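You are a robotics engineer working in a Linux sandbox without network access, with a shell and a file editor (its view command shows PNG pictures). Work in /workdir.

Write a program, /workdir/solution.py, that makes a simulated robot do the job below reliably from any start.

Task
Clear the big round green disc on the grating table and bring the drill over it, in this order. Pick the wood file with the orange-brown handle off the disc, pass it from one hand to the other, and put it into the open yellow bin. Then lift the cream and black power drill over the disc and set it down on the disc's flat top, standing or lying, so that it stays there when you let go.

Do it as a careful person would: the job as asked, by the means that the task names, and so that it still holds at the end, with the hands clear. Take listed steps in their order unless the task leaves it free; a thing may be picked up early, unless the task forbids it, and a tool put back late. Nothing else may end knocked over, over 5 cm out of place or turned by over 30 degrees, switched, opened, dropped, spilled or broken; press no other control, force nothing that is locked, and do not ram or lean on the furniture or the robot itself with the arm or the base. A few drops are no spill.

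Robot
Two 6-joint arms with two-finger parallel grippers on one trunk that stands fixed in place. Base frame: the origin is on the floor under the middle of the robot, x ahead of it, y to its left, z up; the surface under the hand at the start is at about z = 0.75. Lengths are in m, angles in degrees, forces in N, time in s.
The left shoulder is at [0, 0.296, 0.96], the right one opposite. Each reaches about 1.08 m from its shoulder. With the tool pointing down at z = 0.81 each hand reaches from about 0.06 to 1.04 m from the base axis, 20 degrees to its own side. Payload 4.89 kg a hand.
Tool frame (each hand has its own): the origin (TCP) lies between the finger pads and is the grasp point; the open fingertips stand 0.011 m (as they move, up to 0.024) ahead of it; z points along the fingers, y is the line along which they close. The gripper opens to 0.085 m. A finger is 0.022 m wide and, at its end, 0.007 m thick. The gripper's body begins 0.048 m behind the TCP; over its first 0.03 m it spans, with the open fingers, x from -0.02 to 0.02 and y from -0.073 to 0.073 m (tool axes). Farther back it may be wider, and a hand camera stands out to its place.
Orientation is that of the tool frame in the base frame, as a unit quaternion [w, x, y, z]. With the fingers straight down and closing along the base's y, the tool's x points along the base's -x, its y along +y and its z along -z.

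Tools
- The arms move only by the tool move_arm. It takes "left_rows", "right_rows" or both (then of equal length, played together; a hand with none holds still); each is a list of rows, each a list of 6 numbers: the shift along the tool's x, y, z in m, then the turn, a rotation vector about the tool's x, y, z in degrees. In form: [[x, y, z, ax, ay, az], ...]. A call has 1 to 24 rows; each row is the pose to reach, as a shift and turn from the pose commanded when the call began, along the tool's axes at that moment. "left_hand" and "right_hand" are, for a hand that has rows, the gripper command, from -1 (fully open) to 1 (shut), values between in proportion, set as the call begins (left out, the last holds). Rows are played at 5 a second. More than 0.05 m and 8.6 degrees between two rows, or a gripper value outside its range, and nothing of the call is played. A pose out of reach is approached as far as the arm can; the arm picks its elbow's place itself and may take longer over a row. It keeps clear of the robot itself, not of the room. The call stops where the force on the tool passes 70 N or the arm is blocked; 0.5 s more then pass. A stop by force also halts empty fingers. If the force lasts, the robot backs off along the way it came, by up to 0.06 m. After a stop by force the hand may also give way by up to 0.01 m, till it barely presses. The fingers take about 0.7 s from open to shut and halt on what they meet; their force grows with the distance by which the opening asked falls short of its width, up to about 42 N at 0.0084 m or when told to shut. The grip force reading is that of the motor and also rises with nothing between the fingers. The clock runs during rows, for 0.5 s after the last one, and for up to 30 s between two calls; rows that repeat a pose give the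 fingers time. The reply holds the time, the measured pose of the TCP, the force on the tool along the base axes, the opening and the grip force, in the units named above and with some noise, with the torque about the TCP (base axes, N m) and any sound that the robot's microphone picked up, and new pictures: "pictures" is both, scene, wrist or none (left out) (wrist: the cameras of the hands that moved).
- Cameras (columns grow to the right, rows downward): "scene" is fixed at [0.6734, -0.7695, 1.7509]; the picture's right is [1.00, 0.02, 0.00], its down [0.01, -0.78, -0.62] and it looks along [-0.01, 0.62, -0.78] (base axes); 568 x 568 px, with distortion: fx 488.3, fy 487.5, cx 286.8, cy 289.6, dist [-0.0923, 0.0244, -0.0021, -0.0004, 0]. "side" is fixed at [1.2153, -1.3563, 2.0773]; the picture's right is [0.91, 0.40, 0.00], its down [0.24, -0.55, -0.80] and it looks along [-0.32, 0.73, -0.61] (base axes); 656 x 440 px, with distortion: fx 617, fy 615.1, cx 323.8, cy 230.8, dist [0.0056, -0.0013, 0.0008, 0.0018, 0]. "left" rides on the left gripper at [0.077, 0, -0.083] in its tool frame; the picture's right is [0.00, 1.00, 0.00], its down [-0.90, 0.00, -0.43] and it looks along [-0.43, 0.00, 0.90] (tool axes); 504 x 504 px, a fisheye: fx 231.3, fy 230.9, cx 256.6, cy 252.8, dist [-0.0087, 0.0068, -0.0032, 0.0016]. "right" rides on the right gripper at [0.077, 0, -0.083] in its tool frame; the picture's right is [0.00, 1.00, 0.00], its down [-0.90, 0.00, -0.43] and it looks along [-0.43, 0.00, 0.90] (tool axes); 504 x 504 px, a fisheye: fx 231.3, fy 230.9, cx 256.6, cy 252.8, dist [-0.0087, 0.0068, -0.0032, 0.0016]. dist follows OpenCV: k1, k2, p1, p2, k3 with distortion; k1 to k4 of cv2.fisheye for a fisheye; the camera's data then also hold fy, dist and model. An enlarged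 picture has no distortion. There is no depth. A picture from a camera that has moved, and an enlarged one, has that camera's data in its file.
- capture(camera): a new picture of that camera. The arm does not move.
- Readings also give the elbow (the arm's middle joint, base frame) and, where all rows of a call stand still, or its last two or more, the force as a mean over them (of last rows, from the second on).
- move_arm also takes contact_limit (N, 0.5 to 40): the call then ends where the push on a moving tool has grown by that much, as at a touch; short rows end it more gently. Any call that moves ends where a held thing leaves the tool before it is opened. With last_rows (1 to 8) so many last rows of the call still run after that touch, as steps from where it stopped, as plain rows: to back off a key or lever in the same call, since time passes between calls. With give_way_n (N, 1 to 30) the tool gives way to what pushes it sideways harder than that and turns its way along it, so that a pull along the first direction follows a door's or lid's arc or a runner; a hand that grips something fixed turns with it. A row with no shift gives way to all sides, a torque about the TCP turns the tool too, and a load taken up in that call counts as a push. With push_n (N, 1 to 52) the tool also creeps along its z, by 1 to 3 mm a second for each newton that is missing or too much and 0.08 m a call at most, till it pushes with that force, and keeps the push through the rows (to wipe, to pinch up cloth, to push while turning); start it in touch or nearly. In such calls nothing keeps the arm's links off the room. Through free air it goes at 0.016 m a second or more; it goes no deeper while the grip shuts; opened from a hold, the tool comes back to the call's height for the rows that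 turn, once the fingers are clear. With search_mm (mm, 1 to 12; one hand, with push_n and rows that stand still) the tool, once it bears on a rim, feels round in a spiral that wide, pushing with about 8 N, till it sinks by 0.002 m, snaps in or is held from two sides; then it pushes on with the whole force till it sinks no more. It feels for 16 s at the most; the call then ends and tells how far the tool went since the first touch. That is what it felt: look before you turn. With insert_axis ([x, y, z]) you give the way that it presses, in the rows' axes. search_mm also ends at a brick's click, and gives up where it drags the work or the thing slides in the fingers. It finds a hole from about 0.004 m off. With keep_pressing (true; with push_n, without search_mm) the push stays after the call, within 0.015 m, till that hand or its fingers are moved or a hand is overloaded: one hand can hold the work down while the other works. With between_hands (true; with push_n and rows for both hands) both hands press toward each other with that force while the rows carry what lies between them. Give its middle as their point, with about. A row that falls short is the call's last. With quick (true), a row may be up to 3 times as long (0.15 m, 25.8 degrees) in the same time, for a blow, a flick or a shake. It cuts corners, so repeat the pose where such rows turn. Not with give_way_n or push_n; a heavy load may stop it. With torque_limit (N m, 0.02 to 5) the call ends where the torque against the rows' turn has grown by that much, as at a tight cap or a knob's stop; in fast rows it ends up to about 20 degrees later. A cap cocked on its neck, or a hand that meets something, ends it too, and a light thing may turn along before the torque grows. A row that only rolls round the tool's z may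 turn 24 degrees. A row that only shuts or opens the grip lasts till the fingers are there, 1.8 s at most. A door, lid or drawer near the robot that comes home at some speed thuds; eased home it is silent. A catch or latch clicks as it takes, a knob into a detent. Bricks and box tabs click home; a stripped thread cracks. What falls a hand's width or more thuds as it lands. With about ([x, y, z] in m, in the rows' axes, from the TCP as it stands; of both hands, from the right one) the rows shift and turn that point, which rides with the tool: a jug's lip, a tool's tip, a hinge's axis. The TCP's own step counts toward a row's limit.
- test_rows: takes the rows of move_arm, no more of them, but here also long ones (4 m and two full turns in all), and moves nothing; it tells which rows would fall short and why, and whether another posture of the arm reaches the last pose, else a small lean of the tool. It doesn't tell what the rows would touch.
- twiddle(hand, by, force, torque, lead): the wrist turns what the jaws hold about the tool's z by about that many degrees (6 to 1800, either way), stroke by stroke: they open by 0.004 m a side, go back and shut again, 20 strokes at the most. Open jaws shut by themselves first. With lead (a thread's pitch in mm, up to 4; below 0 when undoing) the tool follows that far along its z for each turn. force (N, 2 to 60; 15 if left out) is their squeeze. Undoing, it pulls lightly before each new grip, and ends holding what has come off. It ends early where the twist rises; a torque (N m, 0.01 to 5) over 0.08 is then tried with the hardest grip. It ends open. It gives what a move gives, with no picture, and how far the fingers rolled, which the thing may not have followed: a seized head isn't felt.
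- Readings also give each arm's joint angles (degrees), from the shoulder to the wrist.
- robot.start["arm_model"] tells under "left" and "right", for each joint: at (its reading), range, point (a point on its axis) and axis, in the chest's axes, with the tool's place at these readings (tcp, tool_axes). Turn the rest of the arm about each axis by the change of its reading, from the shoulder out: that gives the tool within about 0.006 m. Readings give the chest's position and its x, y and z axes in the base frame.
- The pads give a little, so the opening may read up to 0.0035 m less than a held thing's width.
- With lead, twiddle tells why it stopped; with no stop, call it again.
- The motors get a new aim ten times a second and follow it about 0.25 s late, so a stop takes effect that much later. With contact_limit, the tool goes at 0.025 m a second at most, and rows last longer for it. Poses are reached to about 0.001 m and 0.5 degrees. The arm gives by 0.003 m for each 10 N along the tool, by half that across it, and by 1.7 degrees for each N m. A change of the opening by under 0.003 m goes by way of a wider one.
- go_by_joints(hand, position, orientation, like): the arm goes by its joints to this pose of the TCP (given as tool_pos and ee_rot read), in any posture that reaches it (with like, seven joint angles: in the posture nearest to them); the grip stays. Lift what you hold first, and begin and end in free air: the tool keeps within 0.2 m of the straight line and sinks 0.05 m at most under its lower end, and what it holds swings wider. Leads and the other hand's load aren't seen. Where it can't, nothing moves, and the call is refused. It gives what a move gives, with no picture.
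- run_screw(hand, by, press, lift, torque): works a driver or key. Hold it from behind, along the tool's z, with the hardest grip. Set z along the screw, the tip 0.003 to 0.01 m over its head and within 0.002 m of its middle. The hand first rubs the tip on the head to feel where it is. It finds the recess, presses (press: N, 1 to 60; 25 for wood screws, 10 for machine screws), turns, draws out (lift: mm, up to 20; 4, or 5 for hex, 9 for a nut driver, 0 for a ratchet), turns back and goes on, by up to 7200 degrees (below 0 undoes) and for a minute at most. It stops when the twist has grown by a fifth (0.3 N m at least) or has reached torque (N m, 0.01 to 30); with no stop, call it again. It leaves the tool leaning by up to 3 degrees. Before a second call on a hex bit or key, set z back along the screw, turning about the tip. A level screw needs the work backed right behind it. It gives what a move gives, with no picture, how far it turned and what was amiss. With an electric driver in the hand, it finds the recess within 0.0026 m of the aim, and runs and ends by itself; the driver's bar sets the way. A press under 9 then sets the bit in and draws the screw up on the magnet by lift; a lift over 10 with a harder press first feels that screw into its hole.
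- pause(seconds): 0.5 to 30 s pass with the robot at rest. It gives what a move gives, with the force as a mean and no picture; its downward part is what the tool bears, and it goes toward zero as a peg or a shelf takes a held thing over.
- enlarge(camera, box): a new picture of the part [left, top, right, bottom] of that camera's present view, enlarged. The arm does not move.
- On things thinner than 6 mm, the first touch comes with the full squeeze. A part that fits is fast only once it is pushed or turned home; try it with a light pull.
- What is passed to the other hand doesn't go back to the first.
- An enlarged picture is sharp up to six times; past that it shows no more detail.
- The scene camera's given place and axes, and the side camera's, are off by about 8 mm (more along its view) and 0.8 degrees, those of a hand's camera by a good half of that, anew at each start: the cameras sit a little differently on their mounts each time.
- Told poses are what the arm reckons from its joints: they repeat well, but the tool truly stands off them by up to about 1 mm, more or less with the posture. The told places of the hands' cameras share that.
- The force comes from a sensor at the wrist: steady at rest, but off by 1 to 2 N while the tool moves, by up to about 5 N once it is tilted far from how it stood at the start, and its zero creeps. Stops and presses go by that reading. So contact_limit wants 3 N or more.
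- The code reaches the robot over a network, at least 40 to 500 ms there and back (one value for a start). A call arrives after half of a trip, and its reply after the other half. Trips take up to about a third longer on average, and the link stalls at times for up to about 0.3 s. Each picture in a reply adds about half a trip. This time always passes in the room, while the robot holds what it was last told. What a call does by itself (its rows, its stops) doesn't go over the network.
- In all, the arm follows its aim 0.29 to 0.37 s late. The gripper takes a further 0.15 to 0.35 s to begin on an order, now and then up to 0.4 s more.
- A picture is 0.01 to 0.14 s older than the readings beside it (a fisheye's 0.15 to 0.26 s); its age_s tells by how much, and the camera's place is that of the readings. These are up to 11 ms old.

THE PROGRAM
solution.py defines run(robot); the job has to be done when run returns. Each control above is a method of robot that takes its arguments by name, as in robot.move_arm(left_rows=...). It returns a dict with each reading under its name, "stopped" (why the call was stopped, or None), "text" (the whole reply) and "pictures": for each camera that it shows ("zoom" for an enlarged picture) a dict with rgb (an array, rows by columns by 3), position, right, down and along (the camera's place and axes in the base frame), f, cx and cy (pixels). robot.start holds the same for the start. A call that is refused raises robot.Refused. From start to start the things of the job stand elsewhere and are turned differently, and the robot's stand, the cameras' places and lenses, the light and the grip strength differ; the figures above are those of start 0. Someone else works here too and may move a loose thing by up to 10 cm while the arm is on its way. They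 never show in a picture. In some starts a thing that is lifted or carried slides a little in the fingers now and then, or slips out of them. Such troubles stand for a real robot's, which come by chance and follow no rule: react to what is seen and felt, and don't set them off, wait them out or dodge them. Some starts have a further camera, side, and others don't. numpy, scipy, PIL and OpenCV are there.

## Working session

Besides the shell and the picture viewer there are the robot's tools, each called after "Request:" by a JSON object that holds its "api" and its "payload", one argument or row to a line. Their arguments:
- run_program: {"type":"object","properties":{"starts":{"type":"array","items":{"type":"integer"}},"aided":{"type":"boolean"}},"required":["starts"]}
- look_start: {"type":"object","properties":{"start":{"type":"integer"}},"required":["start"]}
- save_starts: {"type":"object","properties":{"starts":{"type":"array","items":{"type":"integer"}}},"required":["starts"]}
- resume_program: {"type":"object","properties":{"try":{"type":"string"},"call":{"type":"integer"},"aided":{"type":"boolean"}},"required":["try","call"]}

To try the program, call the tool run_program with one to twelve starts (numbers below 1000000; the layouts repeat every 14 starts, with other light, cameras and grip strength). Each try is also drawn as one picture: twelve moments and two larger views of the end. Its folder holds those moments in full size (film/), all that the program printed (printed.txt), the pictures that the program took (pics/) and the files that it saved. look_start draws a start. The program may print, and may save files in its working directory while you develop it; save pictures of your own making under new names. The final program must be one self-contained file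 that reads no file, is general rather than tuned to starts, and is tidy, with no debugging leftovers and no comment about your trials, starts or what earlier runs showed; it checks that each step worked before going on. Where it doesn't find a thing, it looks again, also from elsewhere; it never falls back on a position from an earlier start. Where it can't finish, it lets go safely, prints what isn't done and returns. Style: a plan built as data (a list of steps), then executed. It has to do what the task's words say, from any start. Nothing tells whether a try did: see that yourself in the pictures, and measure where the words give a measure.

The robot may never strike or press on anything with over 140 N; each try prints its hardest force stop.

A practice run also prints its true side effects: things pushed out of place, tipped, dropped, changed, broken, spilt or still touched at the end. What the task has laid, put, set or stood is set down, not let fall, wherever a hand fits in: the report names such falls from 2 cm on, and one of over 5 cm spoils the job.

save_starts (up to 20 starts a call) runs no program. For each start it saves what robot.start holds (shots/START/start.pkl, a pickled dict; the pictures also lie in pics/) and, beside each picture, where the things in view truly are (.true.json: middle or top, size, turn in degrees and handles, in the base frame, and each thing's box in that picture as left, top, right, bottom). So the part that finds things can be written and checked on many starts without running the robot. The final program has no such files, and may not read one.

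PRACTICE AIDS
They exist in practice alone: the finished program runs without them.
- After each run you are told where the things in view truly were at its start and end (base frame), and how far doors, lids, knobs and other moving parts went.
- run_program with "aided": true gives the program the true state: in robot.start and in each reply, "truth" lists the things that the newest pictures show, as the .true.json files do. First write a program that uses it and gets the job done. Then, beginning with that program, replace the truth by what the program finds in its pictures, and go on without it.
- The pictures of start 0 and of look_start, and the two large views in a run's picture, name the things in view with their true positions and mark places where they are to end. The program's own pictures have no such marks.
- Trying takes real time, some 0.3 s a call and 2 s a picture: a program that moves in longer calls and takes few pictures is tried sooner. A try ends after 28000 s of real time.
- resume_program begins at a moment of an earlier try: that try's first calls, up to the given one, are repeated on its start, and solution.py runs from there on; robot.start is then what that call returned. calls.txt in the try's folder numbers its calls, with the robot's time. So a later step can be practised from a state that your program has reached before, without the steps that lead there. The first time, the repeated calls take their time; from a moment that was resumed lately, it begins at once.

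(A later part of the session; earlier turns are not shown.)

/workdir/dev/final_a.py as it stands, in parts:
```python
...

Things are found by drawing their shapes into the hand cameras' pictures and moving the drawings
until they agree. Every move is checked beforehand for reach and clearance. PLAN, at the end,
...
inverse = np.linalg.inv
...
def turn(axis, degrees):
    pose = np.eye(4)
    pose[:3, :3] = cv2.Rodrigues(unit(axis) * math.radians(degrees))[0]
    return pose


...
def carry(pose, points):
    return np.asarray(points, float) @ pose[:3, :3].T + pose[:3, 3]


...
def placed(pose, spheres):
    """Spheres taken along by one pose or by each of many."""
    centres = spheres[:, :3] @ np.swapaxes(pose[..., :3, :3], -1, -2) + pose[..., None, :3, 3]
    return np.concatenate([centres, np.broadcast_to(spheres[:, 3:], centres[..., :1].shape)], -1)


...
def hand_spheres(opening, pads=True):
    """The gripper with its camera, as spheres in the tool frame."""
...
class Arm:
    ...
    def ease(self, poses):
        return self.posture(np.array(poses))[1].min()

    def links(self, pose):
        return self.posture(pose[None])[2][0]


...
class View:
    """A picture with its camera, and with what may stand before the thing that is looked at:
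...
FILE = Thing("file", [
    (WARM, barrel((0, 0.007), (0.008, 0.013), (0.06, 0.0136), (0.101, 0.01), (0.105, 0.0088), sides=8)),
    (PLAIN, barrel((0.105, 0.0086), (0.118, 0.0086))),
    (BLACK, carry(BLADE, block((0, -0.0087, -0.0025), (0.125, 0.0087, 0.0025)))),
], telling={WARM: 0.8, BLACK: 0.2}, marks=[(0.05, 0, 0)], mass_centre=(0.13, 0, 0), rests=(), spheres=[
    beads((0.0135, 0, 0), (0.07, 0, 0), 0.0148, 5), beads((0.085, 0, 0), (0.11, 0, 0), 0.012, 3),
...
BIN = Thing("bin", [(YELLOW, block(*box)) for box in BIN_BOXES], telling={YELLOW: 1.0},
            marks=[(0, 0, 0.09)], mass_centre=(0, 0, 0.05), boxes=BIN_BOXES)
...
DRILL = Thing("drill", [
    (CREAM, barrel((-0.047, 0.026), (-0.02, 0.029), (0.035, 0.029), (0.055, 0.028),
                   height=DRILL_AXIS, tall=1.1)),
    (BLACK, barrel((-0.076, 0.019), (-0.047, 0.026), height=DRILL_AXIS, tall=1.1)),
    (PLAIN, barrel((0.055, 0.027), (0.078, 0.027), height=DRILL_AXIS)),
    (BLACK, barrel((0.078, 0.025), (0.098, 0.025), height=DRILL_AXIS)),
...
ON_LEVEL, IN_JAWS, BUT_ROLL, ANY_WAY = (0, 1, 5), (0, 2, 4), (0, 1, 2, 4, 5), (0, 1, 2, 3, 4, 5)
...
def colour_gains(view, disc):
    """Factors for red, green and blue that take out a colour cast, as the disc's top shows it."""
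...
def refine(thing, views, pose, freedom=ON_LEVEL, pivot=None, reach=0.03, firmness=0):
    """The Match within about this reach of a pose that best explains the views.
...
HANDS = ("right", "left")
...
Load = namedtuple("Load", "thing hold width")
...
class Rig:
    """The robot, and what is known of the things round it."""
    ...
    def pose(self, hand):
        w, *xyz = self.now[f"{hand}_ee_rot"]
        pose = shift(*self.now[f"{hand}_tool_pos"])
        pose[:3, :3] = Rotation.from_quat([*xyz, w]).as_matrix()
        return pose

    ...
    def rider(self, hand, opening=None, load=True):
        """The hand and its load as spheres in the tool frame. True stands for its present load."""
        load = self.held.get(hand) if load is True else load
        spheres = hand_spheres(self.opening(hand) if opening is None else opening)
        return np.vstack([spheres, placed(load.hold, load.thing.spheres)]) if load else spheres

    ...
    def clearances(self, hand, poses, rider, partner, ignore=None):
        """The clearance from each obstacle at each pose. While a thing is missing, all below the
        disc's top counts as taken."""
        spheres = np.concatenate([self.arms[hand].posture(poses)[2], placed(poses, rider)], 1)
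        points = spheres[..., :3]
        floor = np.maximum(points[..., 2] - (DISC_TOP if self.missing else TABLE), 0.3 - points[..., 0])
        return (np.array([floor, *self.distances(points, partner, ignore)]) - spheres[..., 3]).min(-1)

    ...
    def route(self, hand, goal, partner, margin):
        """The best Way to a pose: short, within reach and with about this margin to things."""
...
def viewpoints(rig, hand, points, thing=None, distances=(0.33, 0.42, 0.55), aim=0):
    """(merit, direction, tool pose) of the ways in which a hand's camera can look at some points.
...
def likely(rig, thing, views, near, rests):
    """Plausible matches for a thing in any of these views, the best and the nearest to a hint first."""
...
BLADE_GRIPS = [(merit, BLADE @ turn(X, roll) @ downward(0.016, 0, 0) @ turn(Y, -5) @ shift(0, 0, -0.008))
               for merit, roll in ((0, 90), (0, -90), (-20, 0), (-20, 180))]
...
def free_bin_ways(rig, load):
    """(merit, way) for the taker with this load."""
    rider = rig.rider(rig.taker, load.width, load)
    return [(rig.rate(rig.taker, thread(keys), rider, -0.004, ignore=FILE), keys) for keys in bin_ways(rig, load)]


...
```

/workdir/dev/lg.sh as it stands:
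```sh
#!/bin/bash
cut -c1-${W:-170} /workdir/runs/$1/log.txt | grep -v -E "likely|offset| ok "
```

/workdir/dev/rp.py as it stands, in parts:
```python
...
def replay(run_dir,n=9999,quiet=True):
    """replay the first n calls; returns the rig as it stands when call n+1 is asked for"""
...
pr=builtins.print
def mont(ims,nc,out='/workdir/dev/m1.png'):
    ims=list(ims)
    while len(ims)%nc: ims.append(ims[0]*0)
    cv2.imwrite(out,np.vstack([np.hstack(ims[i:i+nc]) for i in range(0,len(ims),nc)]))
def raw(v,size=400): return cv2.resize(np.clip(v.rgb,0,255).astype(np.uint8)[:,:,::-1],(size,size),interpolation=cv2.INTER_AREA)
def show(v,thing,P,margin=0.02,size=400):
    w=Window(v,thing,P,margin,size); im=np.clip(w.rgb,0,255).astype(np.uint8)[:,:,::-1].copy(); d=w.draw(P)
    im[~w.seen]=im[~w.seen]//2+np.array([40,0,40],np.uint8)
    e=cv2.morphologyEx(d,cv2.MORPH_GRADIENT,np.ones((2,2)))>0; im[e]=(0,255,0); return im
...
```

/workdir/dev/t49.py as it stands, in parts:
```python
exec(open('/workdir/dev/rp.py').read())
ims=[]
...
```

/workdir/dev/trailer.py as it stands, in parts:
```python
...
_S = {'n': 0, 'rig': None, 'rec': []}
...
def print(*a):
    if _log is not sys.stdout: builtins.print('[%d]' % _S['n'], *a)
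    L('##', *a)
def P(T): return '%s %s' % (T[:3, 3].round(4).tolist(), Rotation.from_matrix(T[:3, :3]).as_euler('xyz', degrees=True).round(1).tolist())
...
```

```bash
cd /workdir; head -30 runs/022_start201/log.txt | cut -c1-230; echo ......; W=150 dev/lg.sh 022_start204 | sed -n 1,140p
```

```text
[0 0] STEP find the disc
[4 4]   ok cpu 0.9 disc [ 0.76  -0.364  0.997]
[4 4] STEP check the cameras
[6 7]  offset [ 0.4  0.4 -7.7]
[8 10]  offset [ 0.6  0.8 -8.1]
[11 17]  offset [-2.4  0.4 -0.2]
[13 21]  offset [-2.7  0.4 -0.3]
[17 29]   ok cpu 2.1
[17 29] STEP find the bin, the file and the drill
[21 29]  likely bin 4 [('0.96/0.64', [0.737, 0.124, 0.8], -17), ('0.96/0.64', [0.737, 0.124, 0.8], -17), ('0.85/0.80', [0.762, 0.086, 0.8], 67)]
[23 36]  likely bin 1 [('0.95/1.00', [0.74, 0.126, 0.8], -16), ('0.91/1.00', [0.742, 0.136, 0.8], 164)]
[27 36]  likely drill 4 [('0.81/0.86', [0.917, 0.107, 0.87], -179), ('0.69/1.00', [0.904, 0.106, 0.87], 178), ('0.66/1.00', [1.062, 0.119, 0.864], -157)]
[29 47]  likely drill 1 [('0.85/0.99', [0.918, 0.108, 0.87], 180), ('0.85/0.99', [0.918, 0.108, 0.87], -180), ('0.76/0.99', [0.929, 0.107, 0.87], -2)]
[31 52]  two sides ['0.83', '0.83', '0.82', '0.83', '0.73', '0.79', '0.72', '0.60', '0.44', '0.53'] 1.00 [0.9392, 0.1079, 0.75] [0.0, 0.0, -179.8]
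[35 52]  likely file 4 [('0.86/0.91', [0.62, -0.392, 1.01], 131), ('0.77/1.00', [0.611, -0.388, 1.01], 134), ('0.75/1.00', [0.604, -0.391, 1.01], 133)]
[37 60]  likely file 1 [('0.86/1.00', [0.62, -0.394, 1.01], 132), ('0.73/1.00', [0.727, -0.507, 1.01], -46), ('0.69/0.44', [1.114, 0.252, 0.763], -3)]
[37 60]   ok cpu 17.1
[37 60] STEP make room over the bin
[42 77]  recheck drill agr 0.90 shown 1.00 moved 3.2 [0.9376, 0.1092, 0.75] [0.0, 0.0, -178.8]
[44 81]  recheck drill agr 0.88 shown 0.89 moved 4.8 [0.9375, 0.1071, 0.75] [0.0, 0.0, 179.3]
[46 84]  recheck drill agr 0.83 shown 0.84 moved 6.2 [0.9373, 0.1061, 0.75] [0.0, 0.0, 177.4]
[50 94]   >> ['stopped in row 4 (right hand): the force on the tool changed by as much as was asked; the '] [([1.3, -1.0, -12.0], 0.0584)]
[53 100]  hold right drill agr 0.84 [-0.0733, -0.0, 0.1928] [-180.0, 32.7, -180.0] w 0.0584
[58 111]  recheck drill agr 0.89 shown 1.00 moved 6.9 [0.9373, 0.0297, 0.75] [-0.0, 0.0, -179.3]
[58 111]   ok cpu 2.7
[58 111] STEP pick up the file
[61 122]  recheck file agr 0.83 shown 1.00 moved 3.0 [0.707, -0.489, 1.011] [0.0, 0.4, 133.1]
[64 128]  recheck file agr 0.83 shown 0.97 moved 1.3 [0.7077, -0.4879, 1.011] [0.0, 0.4, 133.6]
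[65 128]   >> ['stopped in row 6 (right hand): the force on the tool changed by as much as was asked; the '] [([-1.5, -0.8, 1.2], 0.0548)]
[67 132]  recheck file agr 0.82 shown 0.94 moved 0.6 [0.7078, -0.4884, 1.011] [0.0, 0.4, 133.4]
......
[0 0] STEP find the disc
[4 4] STEP check the cameras
[12 17] STEP find the bin, the file and the drill
[26 41]  two sides ['0.83', '0.83', '0.84', '0.83', '0.58', '0.50'] 1.00 [0.9388, 0.0051, 0.75] [0.0, 0.0, 179.4]
[32 50] STEP pick up the file
[34 54]  recheck file agr 0.96 shown 0.99 moved 0.4 [0.9514, -0.4418, 1.011] [0.0, 0.4, -157.9]
[37 60]  recheck file agr 0.96 shown 0.93 moved 0.5 [0.9518, -0.4415, 1.011] [0.0, 0.4, -158.0]
[38 60]   >> ['stopped in row 6 (right hand): the force on the tool changed by as much as was asked; the '] [([0.0, 0.7, 0.9], 0.0551)]
[40 64]  recheck file agr 0.95 shown 0.89 moved 0.7 [0.9523, -0.4419, 1.011] [0.0, 0.4, -158.1]
[43 72] ## Setback in 'pick up the file': the file slipped out of the right hand
[43 72] STEP find the bin, the file and the drill
[48 83]  two sides ['0.82', '0.82', '0.77', '0.77', '0.77', '0.82', '0.77', '0.77', '0.65', '0.61'] 1.00 [0.9447, -0.4491, 1.011] [0.0, 0.4, -157.4]
[48 83] STEP pick up the file
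[50 88]  recheck file agr 0.92 shown 0.99 moved 3.3 [0.9442, -0.4496, 1.011] [0.0, 0.4, -158.3]
[53 94]  recheck file agr 0.93 shown 0.93 moved 1.2 [0.945, -0.4501, 1.011] [0.0, 0.4, -158.2]
[54 94]   >> ['stopped in row 6 (right hand): the force on the tool changed by as much as was asked; the '] [([-0.4, 0.6, 0.8], 0.0551)]
[56 99]  recheck file agr 0.92 shown 0.89 moved 1.8 [0.9449, -0.4499, 1.011] [0.0, 0.4, -157.7]
[58 104] STEP pass the file
[62 113]  hold right file agr 0.82 [-0.0501, -0.0, 0.025] [180.0, 9.5, -0.0] w 0.029
[68 129] ## Setback in 'pass the file': the file slipped out of the left hand
[68 129] STEP find the bin, the file and the drill
[77 156]  two sides ['0.92', '0.92', '0.86', '0.86', '0.68', '0.68', '0.68', '0.71', '0.70', '0.69'] 1.00 [0.7332, -0.3379, 1.0213] [-0.0, 6.4, 135.1]
[77 156] STEP pick up the file
[81 169]  recheck file agr 0.87 shown 1.00 moved 2.2 [0.7316, -0.3381, 1.0227] [-0.0, 6.6, 135.1]
[84 175]  recheck file agr 0.85 shown 1.00 moved 2.4 [0.7297, -0.3395, 1.0225] [-0.1, 6.2, 134.7]
[85 175]   >> ['stopped in row 6 (left hand): the force on the tool changed by as much as was asked; the c'] [([1.0, 0.0, 2.0], 0.0505)]
[87 180]  recheck file agr 0.85 shown 1.00 moved 2.0 [0.7297, -0.3392, 1.0216] [-0.0, 6.4, 135.0]
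[89 185] STEP put the file into the bin
[92 196]   >> ['stopped in row 6 (left hand): the force on the tool changed by as much as was asked; the c'] [([1.6, 1.5, 2.6], 0.0297)]
[95 204]  recheck file agr 0.93 shown 1.00 moved 10.1 [0.5603, -0.0816, 0.7664] [-34.8, 0.3, 41.3]
[95 204] ## Setback in 'put the file into the bin': there is no way to bring the file into the bin
[95 204] STEP pick up the file
[98 215]  recheck file agr 0.80 shown 1.00 moved 10.2 [0.5673, -0.089, 0.7664] [-34.8, 0.3, 41.6]
[101 222]  recheck file agr 0.13 shown 0.97 moved 27.2 [0.5549, -0.0948, 0.7664] [-34.8, 0.3, 46.1]
[102 224] ## Setback in 'pick up the file': the left hand missed the file
[102 224] STEP find the bin, the file and the drill
[109 248]  two sides ['0.74', '0.74', '0.74', '0.77', '0.77', '0.77', '0.71', '0.73', '0.74', '0.69'] 1.00 [0.5672, -0.0049, 0.764] [0.0, 0.4, -149.1]
[109 248] STEP pick up the file
[112 258]  recheck file agr 0.73 shown 1.00 moved 9.0 [0.566, -0.0038, 0.764] [-0.0, 0.4, -150.8]
[115 264]  recheck file agr 0.65 shown 1.00 moved 2.9 [0.5663, -0.0034, 0.764] [-0.0, 0.4, -150.1]
[116 264]   >> ['stopped in row 5 (left hand): the force on the tool changed by as much as was asked; the c'] [([0.7, -0.2, 0.6], 0.0363)]
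[118 269]  recheck file agr 0.67 shown 1.00 moved 4.7 [0.5665, -0.002, 0.764] [0.0, 0.4, -148.8]
[121 277] ## Setback in 'pick up the file': the left hand missed the file
[121 277] STEP find the bin, the file and the drill
[129 304]  two sides ['0.72', '0.72', '0.71', '0.73', '0.73', '0.72', '0.72', '0.72', '0.71'] 1.00 [0.4767, -0.0527, 0.764] [0.0, 0.4, 25.9]
[129 304] STEP pick up the file
[133 319]  recheck file agr 0.64 shown 1.00 moved 7.7 [0.4818, -0.0584, 0.764] [0.0, 0.4, 29.0]
[136 325]  recheck file agr 0.72 shown 0.98 moved 3.4 [0.4821, -0.0595, 0.764] [0.0, 0.4, 30.0]
[137 325]   >> ['stopped in row 6 (left hand): the force on the tool changed by as much as was asked; the c'] [([0.6, -0.4, 0.1], 0.0505)]
[139 330]  recheck file agr 0.76 shown 0.88 moved 1.1 [0.4818, -0.0601, 0.764] [0.0, 0.4, 30.3]
[141 335] STEP put the file into the bin
[143 341]   >> ['stopped in row 6 (left hand): the force on the tool changed by as much as was asked; the c'] [([0.4, -0.2, 2.0], 0.0297)]
[146 349]  recheck file agr 0.89 shown 1.00 moved 25.2 [0.6091, -0.1148, 0.7664] [-34.9, 0.3, 58.5]
[146 349] ## Setback in 'put the file into the bin': there is no way to bring the file into the bin
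[146 349] STEP pick up the file
[148 353]  recheck file agr 0.83 shown 1.00 moved 4.7 [0.6094, -0.1158, 0.7664] [-34.9, 0.3, 59.8]
[151 359]  recheck file agr 0.87 shown 1.00 moved 0.9 [0.6092, -0.1159, 0.7664] [-34.9, 0.3, 59.5]
[152 359]   >> ['stopped in row 5 (left hand): the force on the tool changed by as much as was asked; the c'] [([-0.2, -0.5, 1.6], 0.0356)]
[154 363]  recheck file agr 0.87 shown 0.90 moved 2.9 [0.6089, -0.1182, 0.7664] [-34.9, 0.3, 60.2]
[157 371] ## Setback in 'pick up the file': the file slipped out of the left hand
[157 371] STEP find the bin, the file and the drill
[163 391]  two sides ['0.79', '0.79', '0.79', '0.79', '0.79', '0.67', '0.60', '0.60', '0.61', '0.33'] 1.00 [0.6698, -0.1343, 0.764] [0.0, 0.4, 64.3]
[163 391] STEP pick up the file
[166 403]  recheck file agr 0.78 shown 1.00 moved 9.2 [0.6612, -0.1368, 0.764] [0.0, 0.4, 64.4]
[169 409]  recheck file agr 0.86 shown 0.81 moved 1.4 [0.6619, -0.138, 0.764] [0.0, 0.4, 64.6]
[170 409]   >> ['stopped in row 4 (left hand): the force on the tool changed by as much as was asked; the c'] [([-0.7, -0.7, 1.9], 0.036)]
[172 413]  recheck file agr 0.86 shown 0.58 moved 0.3 [0.662, -0.1381, 0.764] [0.0, 0.4, 64.6]
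[174 416]   >> ['stopped in row 7 (left hand): the held thing left the tool; the commanded pose is now the '] [([0.1, -1.3, 0.5], 0.0)]
[175 421] ## Setback in 'pick up the file': the file slipped out of the left hand
[175 421] STEP find the bin, the file and the drill
[181 443]  two sides ['0.80', '0.80', '0.80', '0.80', '0.80', '0.78', '0.62', '0.62', '0.33'] 1.00 [0.6631, -0.1335, 0.764] [-0.0, 0.4, 63.9]
[181 443] STEP pick up the file
[184 455]  recheck file agr 0.81 shown 1.00 moved 8.1 [0.6555, -0.1352, 0.764] [0.0, 0.4, 64.0]
[187 462]  recheck file agr 0.87 shown 0.81 moved 1.2 [0.6563, -0.1362, 0.764] [-0.0, 0.4, 64.2]
[188 462]   >> ['stopped in row 4 (left hand): the force on the tool changed by as much as was asked; the c'] [([-0.4, -0.8, 1.6], 0.036)]
[190 466]  recheck file agr 0.87 shown 0.59 moved 0.6 [0.6568, -0.1363, 0.764] [0.0, 0.4, 64.4]
[193 470]  hold left file KEPT [-0.134, 0.0, -0.0068] [-180.0, -10.2, -0.0] w 0.0182
[193 470] STEP put the file into the bin
[195 477]   >> ['stopped in row 16 (left hand): the held thing left the tool; the commanded pose is now the'] [([-0.4, -1.8, 0.4], 0.0)]
[196 484] ## Setback in 'put the file into the bin': the file slipped out of the left hand
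[196 484] STEP find the bin, the file and the drill
[201 496]  two sides ['0.73', '0.73', '0.73', '0.73', '0.73', '0.73', '0.76', '0.54'] 0.70 [0.6832, 0.2167, 0.764] [-0.0, 0.4, 0.3]
[201 496] STEP set the drill on the disc
[205 512]  recheck drill agr 0.92 shown 1.00 moved 8.3 [0.9355, 0.0098, 0.75] [0.0, 0.0, 178.6]
[207 515]  recheck drill agr 0.90 shown 0.96 moved 3.7 [0.9363, 0.0104, 0.75] [0.0, 0.0, 179.7]
[209 518]  recheck drill agr 0.90 shown 0.89 moved 2.7 [0.9371, 0.0103, 0.75] [0.0, 0.0, 179.0]
[214 534]   >> ['stopped in row 6 (right hand): the force on the tool changed by as much as was asked; the '] [([-1.2, 0.9, -14.4], 0.0584)]
[217 543]  hold right drill agr 0.82 [-0.0478, -0.0, 0.2021] [-180.0, 24.6, -180.0] w 0.0584
[223 554]  recheck drill agr 0.89 shown 1.00 moved 6.1 [0.772, -0.463, 0.997] [-0.0, 0.0, 135.5]
[223 554] STEP take the hands away
[227 570] ## Done: the file is in the bin and the drill is on the disc.
```

```bash
cd /workdir; sed -n 15,60p runs/021_start201/calls.txt | awk '{printf "%s:%s:%s ", $1,$2,substr($4,1,4)}'; echo; ls runs/021_start201/pics/*.png | head -48 | xargs -n1 basename | tr '\n' ' '; echo; python3 - <<'E'
import pickle
f=open('/workdir/runs/022_start204/rec.pkl','rb'); n=0
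while True:
    try: name,kw,r=pickle.load(f)
    except EOFError: break
    if n in (40,41,42,43,65,66,67,68,155,156,157,173,174,191,192,194,195):
        print(n,name,{k:(v if not k.endswith('rows') else len(v)) for k,v in kw.items()},r['clock'],[ (h,r[h+'_grip_width'],r[h+'_grip_force'],r[h+'_contact_force']) for h in ('left','right')],r['stopped'] and r['stopped'][:60],[l for l in r['text'].split('\n') if 'heard' in l or 'sound' in l])
    n+=1
E
```

```text
15:28.7:move 16:28.9:capt 17:29.1:capt 18:29.4:capt 19:29.6:capt 20:29.8:capt 21:30.1:capt 22:35.9:move 23:36.0:capt 24:36.8:capt 25:37.0:capt 26:37.3:capt 27:37.5:capt 28:44.0:capt 29:44.2:capt 30:44.5:capt 31:44.7:capt 32:51.1:capt 33:51.3:capt 34:51.5:capt 35:51.8:capt 36:58.6:capt 37:58.8:capt 38:59.2:capt 39:59.4:capt 40:68.8:move 41:69.0:capt 42:74.0:move 43:74.1:capt 44:75.9:capt 45:76.1:capt 46:76.3:capt 47:76.5:capt 48:82.8:move 49:82.9:capt 50:88.0:move 51:91.5:move 52:95.5:move 53:99.4:move 54:99.6:capt 55:103.3:move 56:103.5:capt 57:106.1:move 58:106.2:capt 59:108.9:move 60:111.9:move 
000_left.png 000_right.png 000_scene.png 000_side.png 001_scene.png 002_side.png 004_right.png 007_right.png 009_right.png 013_left.png 016_left.png 020_scene.png 021_side.png 022_scene.png 023_side.png 024_right.png 025_left.png 028_left.png 029_scene.png 030_side.png 031_right.png 032_left.png 033_scene.png 034_side.png 035_right.png 036_left.png 037_scene.png 038_side.png 039_right.png 040_left.png 041_scene.png 042_side.png 043_right.png 044_left.png 047_left.png 050_left.png 051_scene.png 052_side.png 053_right.png 054_left.png 057_right.png 064_right.png 067_right.png 069_right.png 078_left.png 079_right.png 085_right.png 089_right.png Traceback (most recent call last):
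  File "<stdin>", line 7, in <module>
KeyError: 'clock'
```

```bash
cd /workdir; cat > dev/t50.py <<'E'
exec(open('/workdir/dev/rp.py').read())
from PIL import Image
def pic(run,name):
    d=json.load(open('/workdir/runs/%s/pics/%s.json'%(run,name))); d['rgb']=np.array(Image.open('/workdir/runs/%s/pics/%s.png'%(run,name)).convert('RGB')); return d
pr(json.load(open('/workdir/runs/021_start201/pics/029_scene.json')))
rig=replay('022_start201',23)
ims=[]
for grp in (['029_scene','030_side','031_right','032_left'],['041_scene','042_side','043_right','044_left']):
    vs=[]
    for n in grp:
        p=pic('021_start201',n); cam=n.split('_')[1]
        try: v=View(p,np.zeros(3),rig.colour_gains[cam],np.zeros((0,4)),rig.lying[BIN])
        except Exception as e: pr(e,list(p)); raise
        vs.append(v); ims.append(raw(v,300))
    ms=likely(rig,DRILL,vs,None,DRILL.rests)
mont(ims,4)
E
python3 dev/t50.py 2>&1 | cut -c1-400 | tail; python3 - <<'E'
import pickle
f=open('/workdir/runs/022_start204/rec.pkl','rb'); n=0
while True:
    try: name,kw,r=pickle.load(f)
    except EOFError: break
    if n in (41,42,43,65,66,67,68,155,156,157,173,174,191,192,194,195) and 'clock' in r:
        print(n,name,{k:(round(v,2) if not k.endswith('rows') else len(v)) for k,v in kw.items()},r['clock'],[ (h,r[h+'_grip_width'],r[h+'_grip_force']) for h in ('left','right')],r['stopped'] and r['stopped'][:60],[l for l in r['text'].split('\n') if 'heard' in l or 'sound' in l])
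    n+=1
E
```

```text
{'position': [0.9996, -0.8061, 1.5839], 'right': [0.9054, 0.4246, 0.0], 'down': [0.2498, -0.5326, -0.8087], 'along': [-0.3433, 0.7321, -0.5883], 'f': 519.9, 'cx': 286.8, 'cy': 289.6, 'fy': 519.0, 'dist': [-0.0923, 0.0244, -0.0021, -0.0004, 0], 'model': 'radial', 'age_s': 0.076}
[23 36]  likely drill 4 [('0.81/0.85', [0.914, 0.108, 0.87], -179), ('0.69/1.00', [0.905, 0.106, 0.87], 177), ('0.69/1.00', [0.904, 0.106, 0.87], 178)]
[23 36]  likely drill 4 [('0.81/0.85', [0.914, 0.108, 0.87], -179), ('0.69/1.00', [0.904, 0.106, 0.87], 178), ('0.69/1.00', [0.904, 0.106, 0.87], 178)]
41 move_arm {'right_rows': 6, 'right_hand': 1.0} 67.4 [('left', 0.0851, 0.1), ('right', 0.029, 23.3)] None []
42 move_arm {'right_rows': 7} 69.6 [('left', 0.0851, 0.0), ('right', 0.0, 19.3)] None []
43 pause {'seconds': 2.0} 72.3 [('left', 0.0851, 0.0), ('right', 0.0, 19.0)] None []
65 move_arm {'left_rows': 7, 'contact_limit': 6} 121.6 [('left', 0.0399, 0.1), ('right', 0.029, 23.7)] None []
66 move_arm {'left_rows': 6, 'left_hand': 1.0} 124.1 [('left', 0.0132, 24.1), ('right', 0.029, 23.5)] None []
67 move_arm {'right_rows': 6, 'right_hand': -0.41} 126.5 [('left', 0.005, 21.2), ('right', 0.0604, 0.0)] None []
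68 pause {'seconds': 2.0} 129.2 [('left', 0.005, 21.8), ('right', 0.0604, 0.0)] None []
155 move_arm {'left_rows': 6, 'left_hand': 1.0} 366.0 [('left', 0.0175, 23.9), ('right', 0.0851, 0.2)] None []
156 move_arm {'left_rows': 7} 368.2 [('left', 0.0, 19.9), ('right', 0.0851, 0.1)] None []
157 pause {'seconds': 2.0} 370.9 [('left', 0.0, 19.4), ('right', 0.0851, 0.0)] None []
173 move_arm {'left_rows': 6, 'left_hand': 1.0} 416.0 [('left', 0.0182, 24.0), ('right', 0.0851, 0.1)] None []
174 move_arm {'left_rows': 7} 418.3 [('left', 0.0, 18.8), ('right', 0.0851, 0.1)] stopped in row 7 (left hand): the held thing left the tool;  []
191 move_arm {'left_rows': 6, 'left_hand': 1.0} 468.3 [('left', 0.0182, 23.7), ('right', 0.0851, 0.1)] None []
192 move_arm {'left_rows': 7} 470.4 [('left', 0.0182, 23.8), ('right', 0.0851, 0.0)] None []
194 move_arm {'left_rows': 16} 477.2 [('left', 0.0182, 24.1), ('right', 0.0851, 0.2)] None []
195 move_arm {'left_rows': 16} 480.9 [('left', 0.0, 19.5), ('right', 0.0851, 0.1)] stopped in row 16 (left hand): the held thing left the tool; []
```

```bash
cd /workdir; ls runs/021_start204/pics/*.png | xargs -n1 basename | sed -n 48,90p | tr '\n' ' '; python3 - <<'E'
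import cv2,numpy as np,glob
fs=sorted(glob.glob('/workdir/runs/021_start204/pics/*.png'))
fs=[f for f in fs if 163<=int(f.split('/')[-1][:3])<=215][:12]
ims=[]
for f in fs:
    im=cv2.resize(cv2.imread(f),(360,360),interpolation=cv2.INTER_AREA); cv2.putText(im,f.split('/')[-1][:-4],(3,14),0,0.5,(255,255,255),1); ims.append(im)
while len(ims)%4: ims.append(ims[0]*0)
cv2.imwrite('/workdir/dev/m1.png',np.vstack([np.hstack(ims[i:i+4]) for i in range(0,len(ims),4)]))
E
```

```text
145_left.png 148_right.png 153_left.png 156_left.png 159_left.png 163_left.png 169_left.png 171_right.png 172_left.png 177_left.png 181_left.png 184_right.png 185_left.png 187_left.png 191_left.png 194_right.png 195_left.png 197_left.png 201_left.png 203_right.png 204_left.png 213_left.png 216_left.png 218_left.png 221_left.png 224_left.png 227_left.png 230_right.png 231_left.png 233_left.png 237_left.png 239_right.png 240_left.png 249_left.png 254_left.png 256_right.png 259_left.png 263_left.png 266_left.png 269_left.png 276_left.png 278_left.png 282_right.png 
```

View /workdir/dev/m1.png

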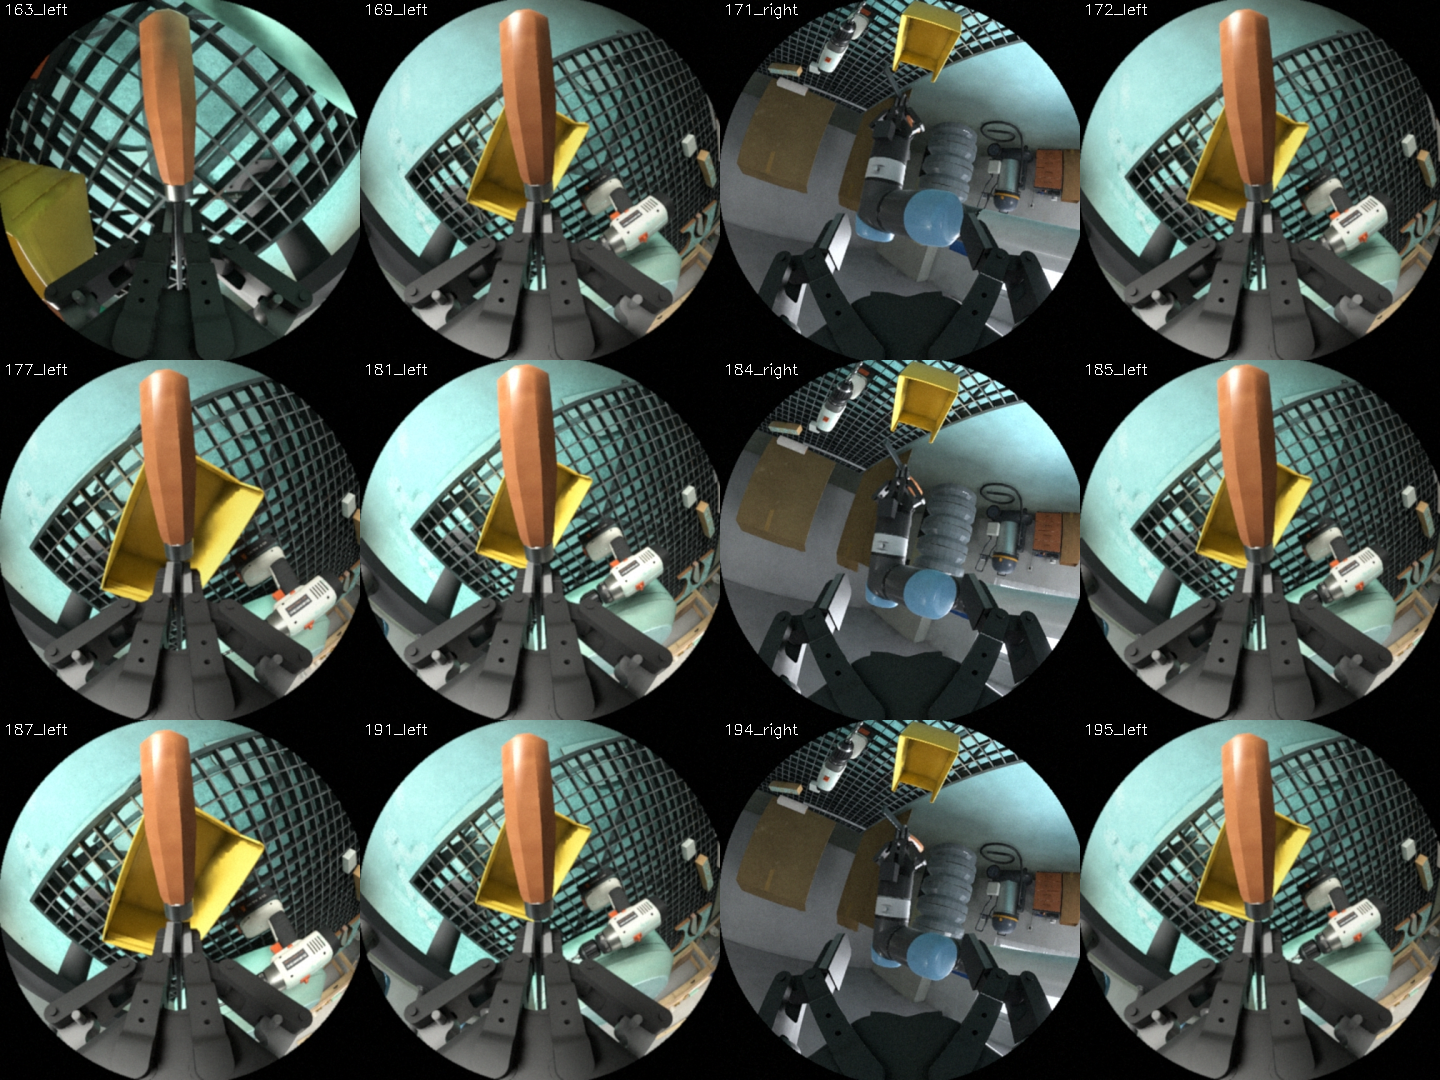

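```bash
cd /workdir; cat > dev/t51.py <<'E'
exec(open('/workdir/dev/rp.py').read())
from PIL import Image
def pic(run,name):
    d=json.load(open('/workdir/runs/%s/pics/%s.json'%(run,name))); d['rgb']=np.array(Image.open('/workdir/runs/%s/pics/%s.png'%(run,name)).convert('RGB')); return d
rig=replay('022_start204',33)
st=rig.robot.start
def camT(p):
    T=np.eye(4); T[:3,:3]=np.array([p['right'],p['down'],p['along']]).T; T[:3,3]=p['position']; return T
r0=Rig(rig.robot); MOUNT={h:inverse(r0.pose(h))@camT(st['pictures'][h]) for h in HANDS}
def mk(n,blind=np.zeros((0,4))):
    p=pic('021_start204',n); h=n.split('_')[1]; tool=camT(p)@inverse(MOUNT[h])
    return View(p,tool[:3,:3]@rig.camera_offsets[h],rig.colour_gains[h],blind,rig.lying[BIN]),tool
ims=[]
for n in ('153_left','156_left','159_left','163_left'):
    v,t=mk(n); ims.append(raw(v,332)); pr(n,P(t))
for a,b in (('172_left','171_right'),('185_left','184_right')):
    va,t=mk(a); vb,tb=mk(b,np.vstack([rig.arms['left'].links(t),placed(t,hand_spheres(0.005))]))
    pr(a,P(t))
    best=[]
    for g in (0,1,2,3):
      for sw in (0,-25,25,-50,50):
        hold=turn(Y,sw)@inverse(BLADE_GRIPS[g][1])
        m=refine(FILE,[va,vb],t@hold,IN_JAWS,t,firmness=2); best.append((round(m.agreement,2),round(m.evidence),g,sw,m))
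    best.sort(key=lambda b:-b[0])
    for b_ in best[:5]: pr(b_[:4],P(inverse(t)@b_[4].pose))
    m=best[0][4]; ims+= [show(va,FILE,m.pose,size=332),show(vb,FILE,m.pose,size=332)]
    for me,keys in free_bin_ways(rig,Load(FILE,inverse(t)@m.pose,0.005)): pr('way',me,P(keys[0]),P(keys[1]))
pr(P(mk('177_left')[1]),P(mk('187_left')[1]))
mont(ims,4)
E
python3 dev/t51.py 2>&1 | cut -c1-250 | tail -32
```

```text
153_left [0.6451, 0.0295, 0.8698] [180.0, -0.6, -52.7]
156_left [0.6484, 0.0273, 0.8096] [-179.9, -0.9, -50.6]
159_left [0.647, 0.0262, 0.7753] [-180.0, -0.8, -49.6]
163_left [0.6464, 0.0267, 0.8351] [-180.0, -0.7, -49.6]
172_left [0.8138, 0.2161, 1.068] [173.7, -4.0, 57.6]
(np.float64(0.74), 14173, 0, -25) [0.1407, -0.0076, 0.0171] [89.4, 8.9, 175.8]
(np.float64(0.74), 14812, 0, 25) [0.1275, -0.0076, -0.0051] [91.2, -16.1, 175.7]
(np.float64(0.72), 14703, 0, 0) [0.1305, -0.0076, 0.0009] [90.5, -7.0, 175.9]
(np.float64(0.71), 13573, 0, -50) [0.1395, -0.0076, 0.0265] [88.1, 24.6, 175.5]
(np.float64(0.63), 10414, 2, -50) [0.1347, 0.0, 0.0327] [-180.0, 33.0, -180.0]
way -inf [0.8158, 0.2147, 1.0641] [173.3, -19.1, 59.7] [0.8158, 0.2147, 0.9541] [173.3, -19.1, 59.7]
way -inf [0.8164, 0.2082, 1.0642] [-172.1, -18.6, -3.4] [0.8164, 0.2082, 0.9542] [-172.1, -18.6, -3.4]
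185_left [0.8128, 0.2394, 1.0864] [173.4, 3.1, 56.5]
(np.float64(0.74), 16016, 0, 25) [0.1281, -0.0076, -0.0071] [91.1, -14.5, 175.8]
(np.float64(0.72), 15203, 0, -25) [0.138, -0.0076, 0.0082] [89.7, 4.3, 175.9]
(np.float64(0.71), 15736, 0, 0) [0.1325, -0.0076, -0.0025] [90.5, -6.8, 175.9]
(np.float64(0.71), 14431, 0, -50) [0.14, -0.0076, 0.0233] [87.9, 27.1, 175.4]
(np.float64(0.65), 12013, 2, -50) [0.1408, 0.0, 0.0228] [180.0, 28.4, 180.0]
way 12.423903868386892 [0.8181, 0.2254, 1.0905] [172.9, 4.2, 56.8] [0.8181, 0.2254, 0.9805] [172.9, 4.2, 56.8]
way -inf [0.8268, 0.2042, 1.0897] [-173.2, 4.6, -0.4] [0.8268, 0.2042, 0.9797] [-173.2, 4.6, -0.4]
[0.8111, 0.2383, 0.9765] [172.7, 2.8, 56.4] [0.8113, 0.2401, 0.9815] [172.7, 7.0, 56.3]
```

View /workdir/dev/m1.png

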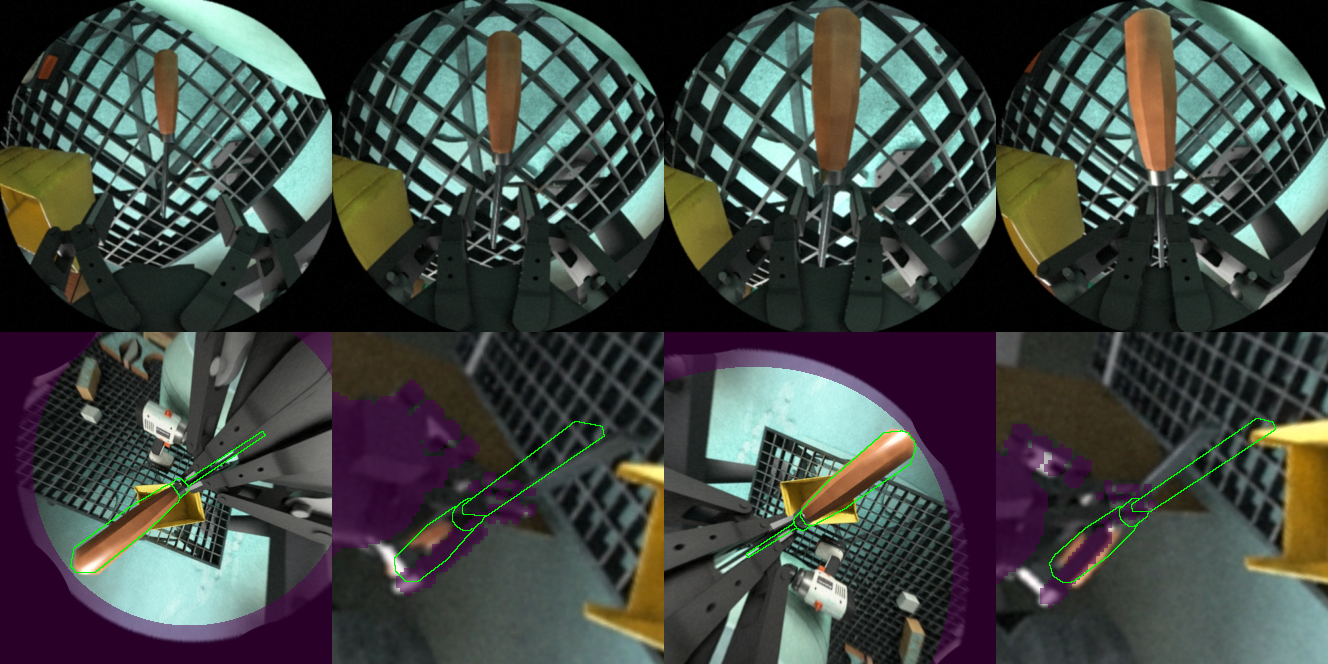

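```bash
cd /workdir; cp -r dev/parts dev/parts_bak5; cat > dev/t52.py <<'E'
exec(open('/workdir/dev/rp.py').read())
_insp=inspect
def inspect(rig,thing,pose,liking,hands=HANDS):
    if thing is DRILL and _S['n']==27:
        points = carry(pose, thing.middles)
        opts=sorted(((merit + liking(way) - 15 * (hand in rig.held), hand, viewpoint) for hand in hands for merit, way, viewpoint in viewpoints(rig, hand, points, thing)),key=lambda o:-o[0])
        OUT.append('n %d left %s ease %.1f clear %s'%(len(opts),P(rig.pose('left')),rig.arms['left'].ease([rig.pose('left')]), rig.clearances('left',rig.pose('left')[None],rig.rider('left'),None).min(1)))
        for m,h,v in opts[:32]:
            w=rig.route(h,v,None,0.05); OUT.append('%.1f %s %s state %d cost %.0f ease %.1f room %s'%(m,h,P(v),w.state,w.cost,rig.arms[h].ease(w.path),rig.clearances(h,w.path,rig.rider(h),None).min(1)))
    return _insp(rig,thing,pose,liking,hands)
OUT=[]
replay('022_start201',27)
pr('\n'.join(OUT))
E
python3 dev/t52.py 2>&1 | cut -c1-170 | tail -34
```

```text
n 35 left [0.7102, 0.1736, 1.1501] [-176.6, 19.5, 159.5] ease 57.2 clear [0.137 0.26  0.26 ]
4.5 left [0.8136, 0.1723, 1.1387] [-169.4, 38.8, 166.6] state 0 cost 9 ease 48.2 room [0.103 0.243 0.25 ]
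4.3 left [0.7863, 0.0712, 1.1343] [158.8, 34.7, 145.7] state 0 cost 10 ease 52.4 room [0.11  0.232 0.167]
3.7 left [0.8831, 0.24, 1.1229] [-147.6, 24.9, 176.4] state 0 cost 13 ease 28.8 room [0.073 0.225 0.26 ]
3.4 left [0.8141, -0.0157, 1.1151] [144.0, 18.7, 143.7] state 0 cost 14 ease 31.1 room [0.08  0.206 0.093]
0.9 left [0.8542, 0.2901, 1.1918] [-147.6, 24.9, 176.4] state 0 cost 13 ease 27.5 room [0.081 0.26  0.26 ]
0.7 left [0.8752, 0.0776, 1.1577] [172.1, 18.4, 156.4] state 0 cost 12 ease 17.8 room [0.054 0.26  0.2  ]
0.6 left [0.764, -0.0446, 1.184] [144.0, 18.7, 143.7] state 0 cost 15 ease 29.8 room [0.105 0.26  0.147]
-1.3 left [0.7635, 0.2013, 1.2076] [-169.4, 38.8, 166.6] state 0 cost 8 ease 46.7 room [0.13 0.26 0.26]
-1.3 right [0.8041, 0.0606, 1.1399] [-177.3, 39.9, -145.8] state 0 cost 38 ease 28.1 room [0.103 0.25  0.141]
-1.7 left [0.7284, 0.0712, 1.2033] [158.8, 34.7, 145.7] state 0 cost 9 ease 51.2 room [0.137 0.26  0.219]
-2.0 right [0.7783, 0.1576, 1.1276] [-151.0, 28.9, -131.1] state 0 cost 41 ease 28.1 room [0.087 0.223 0.158]
-3.3 right [0.8475, -0.062, 1.1994] [153.8, 31.3, -163.5] state 0 cost 34 ease 28.1 room [0.072 0.318 0.171]
-3.4 right [0.754, 0.0317, 1.2088] [-177.3, 39.9, -145.8] state 0 cost 35 ease 28.1 room [0.103 0.321 0.2  ]
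-3.6 left [0.8124, 0.3625, 1.2914] [-147.6, 24.9, 176.4] state 0 cost 16 ease 26.1 room [0.075 0.26  0.26 ]
-5.2 right [0.8764, -0.0119, 1.1305] [153.8, 31.3, -163.5] state 0 cost 37 ease 28.1 room [0.057 0.255 0.11 ]
-6.1 left [0.6912, 0.2431, 1.3072] [-169.4, 38.8, 166.6] state 0 cost 12 ease 43.9 room [0.137 0.26  0.26 ]
-6.3 left [0.6449, 0.0712, 1.3028] [158.8, 34.7, 145.7] state 0 cost 13 ease 41.8 room [0.137 0.26  0.26 ]
-6.4 right [0.8057, -0.1344, 1.299] [153.8, 31.3, -163.5] state 0 cost 30 ease 28.1 room [0.087 0.427 0.228]
-6.6 right [0.6817, -0.0101, 1.3084] [-177.3, 39.9, -145.8] state 0 cost 31 ease 28.1 room [0.103 0.416 0.228]
-7.7 right [0.7205, 0.1576, 1.1966] [-151.0, 28.9, -131.1] state 0 cost 40 ease 28.1 room [0.103 0.289 0.2  ]
-11.3 right [0.6369, 0.1576, 1.2962] [-151.0, 28.9, -131.1] state 0 cost 38 ease 28.1 room [0.103 0.391 0.228]
-15.4 left [0.6847, 0.2581, 1.1322] [-148.8, 54.2, -173.2] state 0 cost 10 ease 31.1 room [0.087 0.232 0.26 ]
-15.9 left [0.6301, 0.0567, 1.1204] [131.6, 41.1, 120.3] state 0 cost 12 ease 28.1 room [0.084 0.207 0.161]
-16.7 right [0.6698, -0.0139, 1.1361] [-171.1, 59.6, -139.8] state 0 cost 31 ease 28.1 room [0.088 0.241 0.106]
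-19.6 right [0.5723, -0.0702, 1.2011] [-171.1, 59.6, -139.8] state 0 cost 26 ease 21.2 room [0.103 0.326 0.169]
-20.8 left [0.5872, 0.3144, 1.1972] [-148.8, 54.2, -173.2] state 0 cost 13 ease 21.5 room [0.126 0.26  0.26 ]
-22.8 right [0.6229, 0.1701, 1.1077] [-125.1, 29.6, -109.1] state 0 cost 39 ease 23.9 room [0.066 0.201 0.162]
-28.2 right [0.8102, -0.1539, 1.1127] [127.0, 33.9, 172.8] state 0 cost 30 ease 13.6 room [0.073 0.261 0.073]
-33.8 left [0.8149, 0.3784, 1.1004] [-123.0, 23.5, -164.5] state 0 cost 17 ease 5.6 room [0.057 0.228 0.26 ]
-34.7 left [0.5896, -0.1524, 1.156] [121.3, 16.0, 129.6] state 0 cost 23 ease 5.8 room [0.111 0.25  0.111]
-36.5 left [0.7586, 0.4759, 1.1654] [-123.0, 23.5, -164.5] state 0 cost 22 ease 5.2 room [0.065 0.256 0.26 ]
-37.1 left [0.5176, 0.0567, 1.1854] [131.6, 41.1, 120.3] state 0 cost 17 ease 5.6 room [0.137 0.26  0.241]
```

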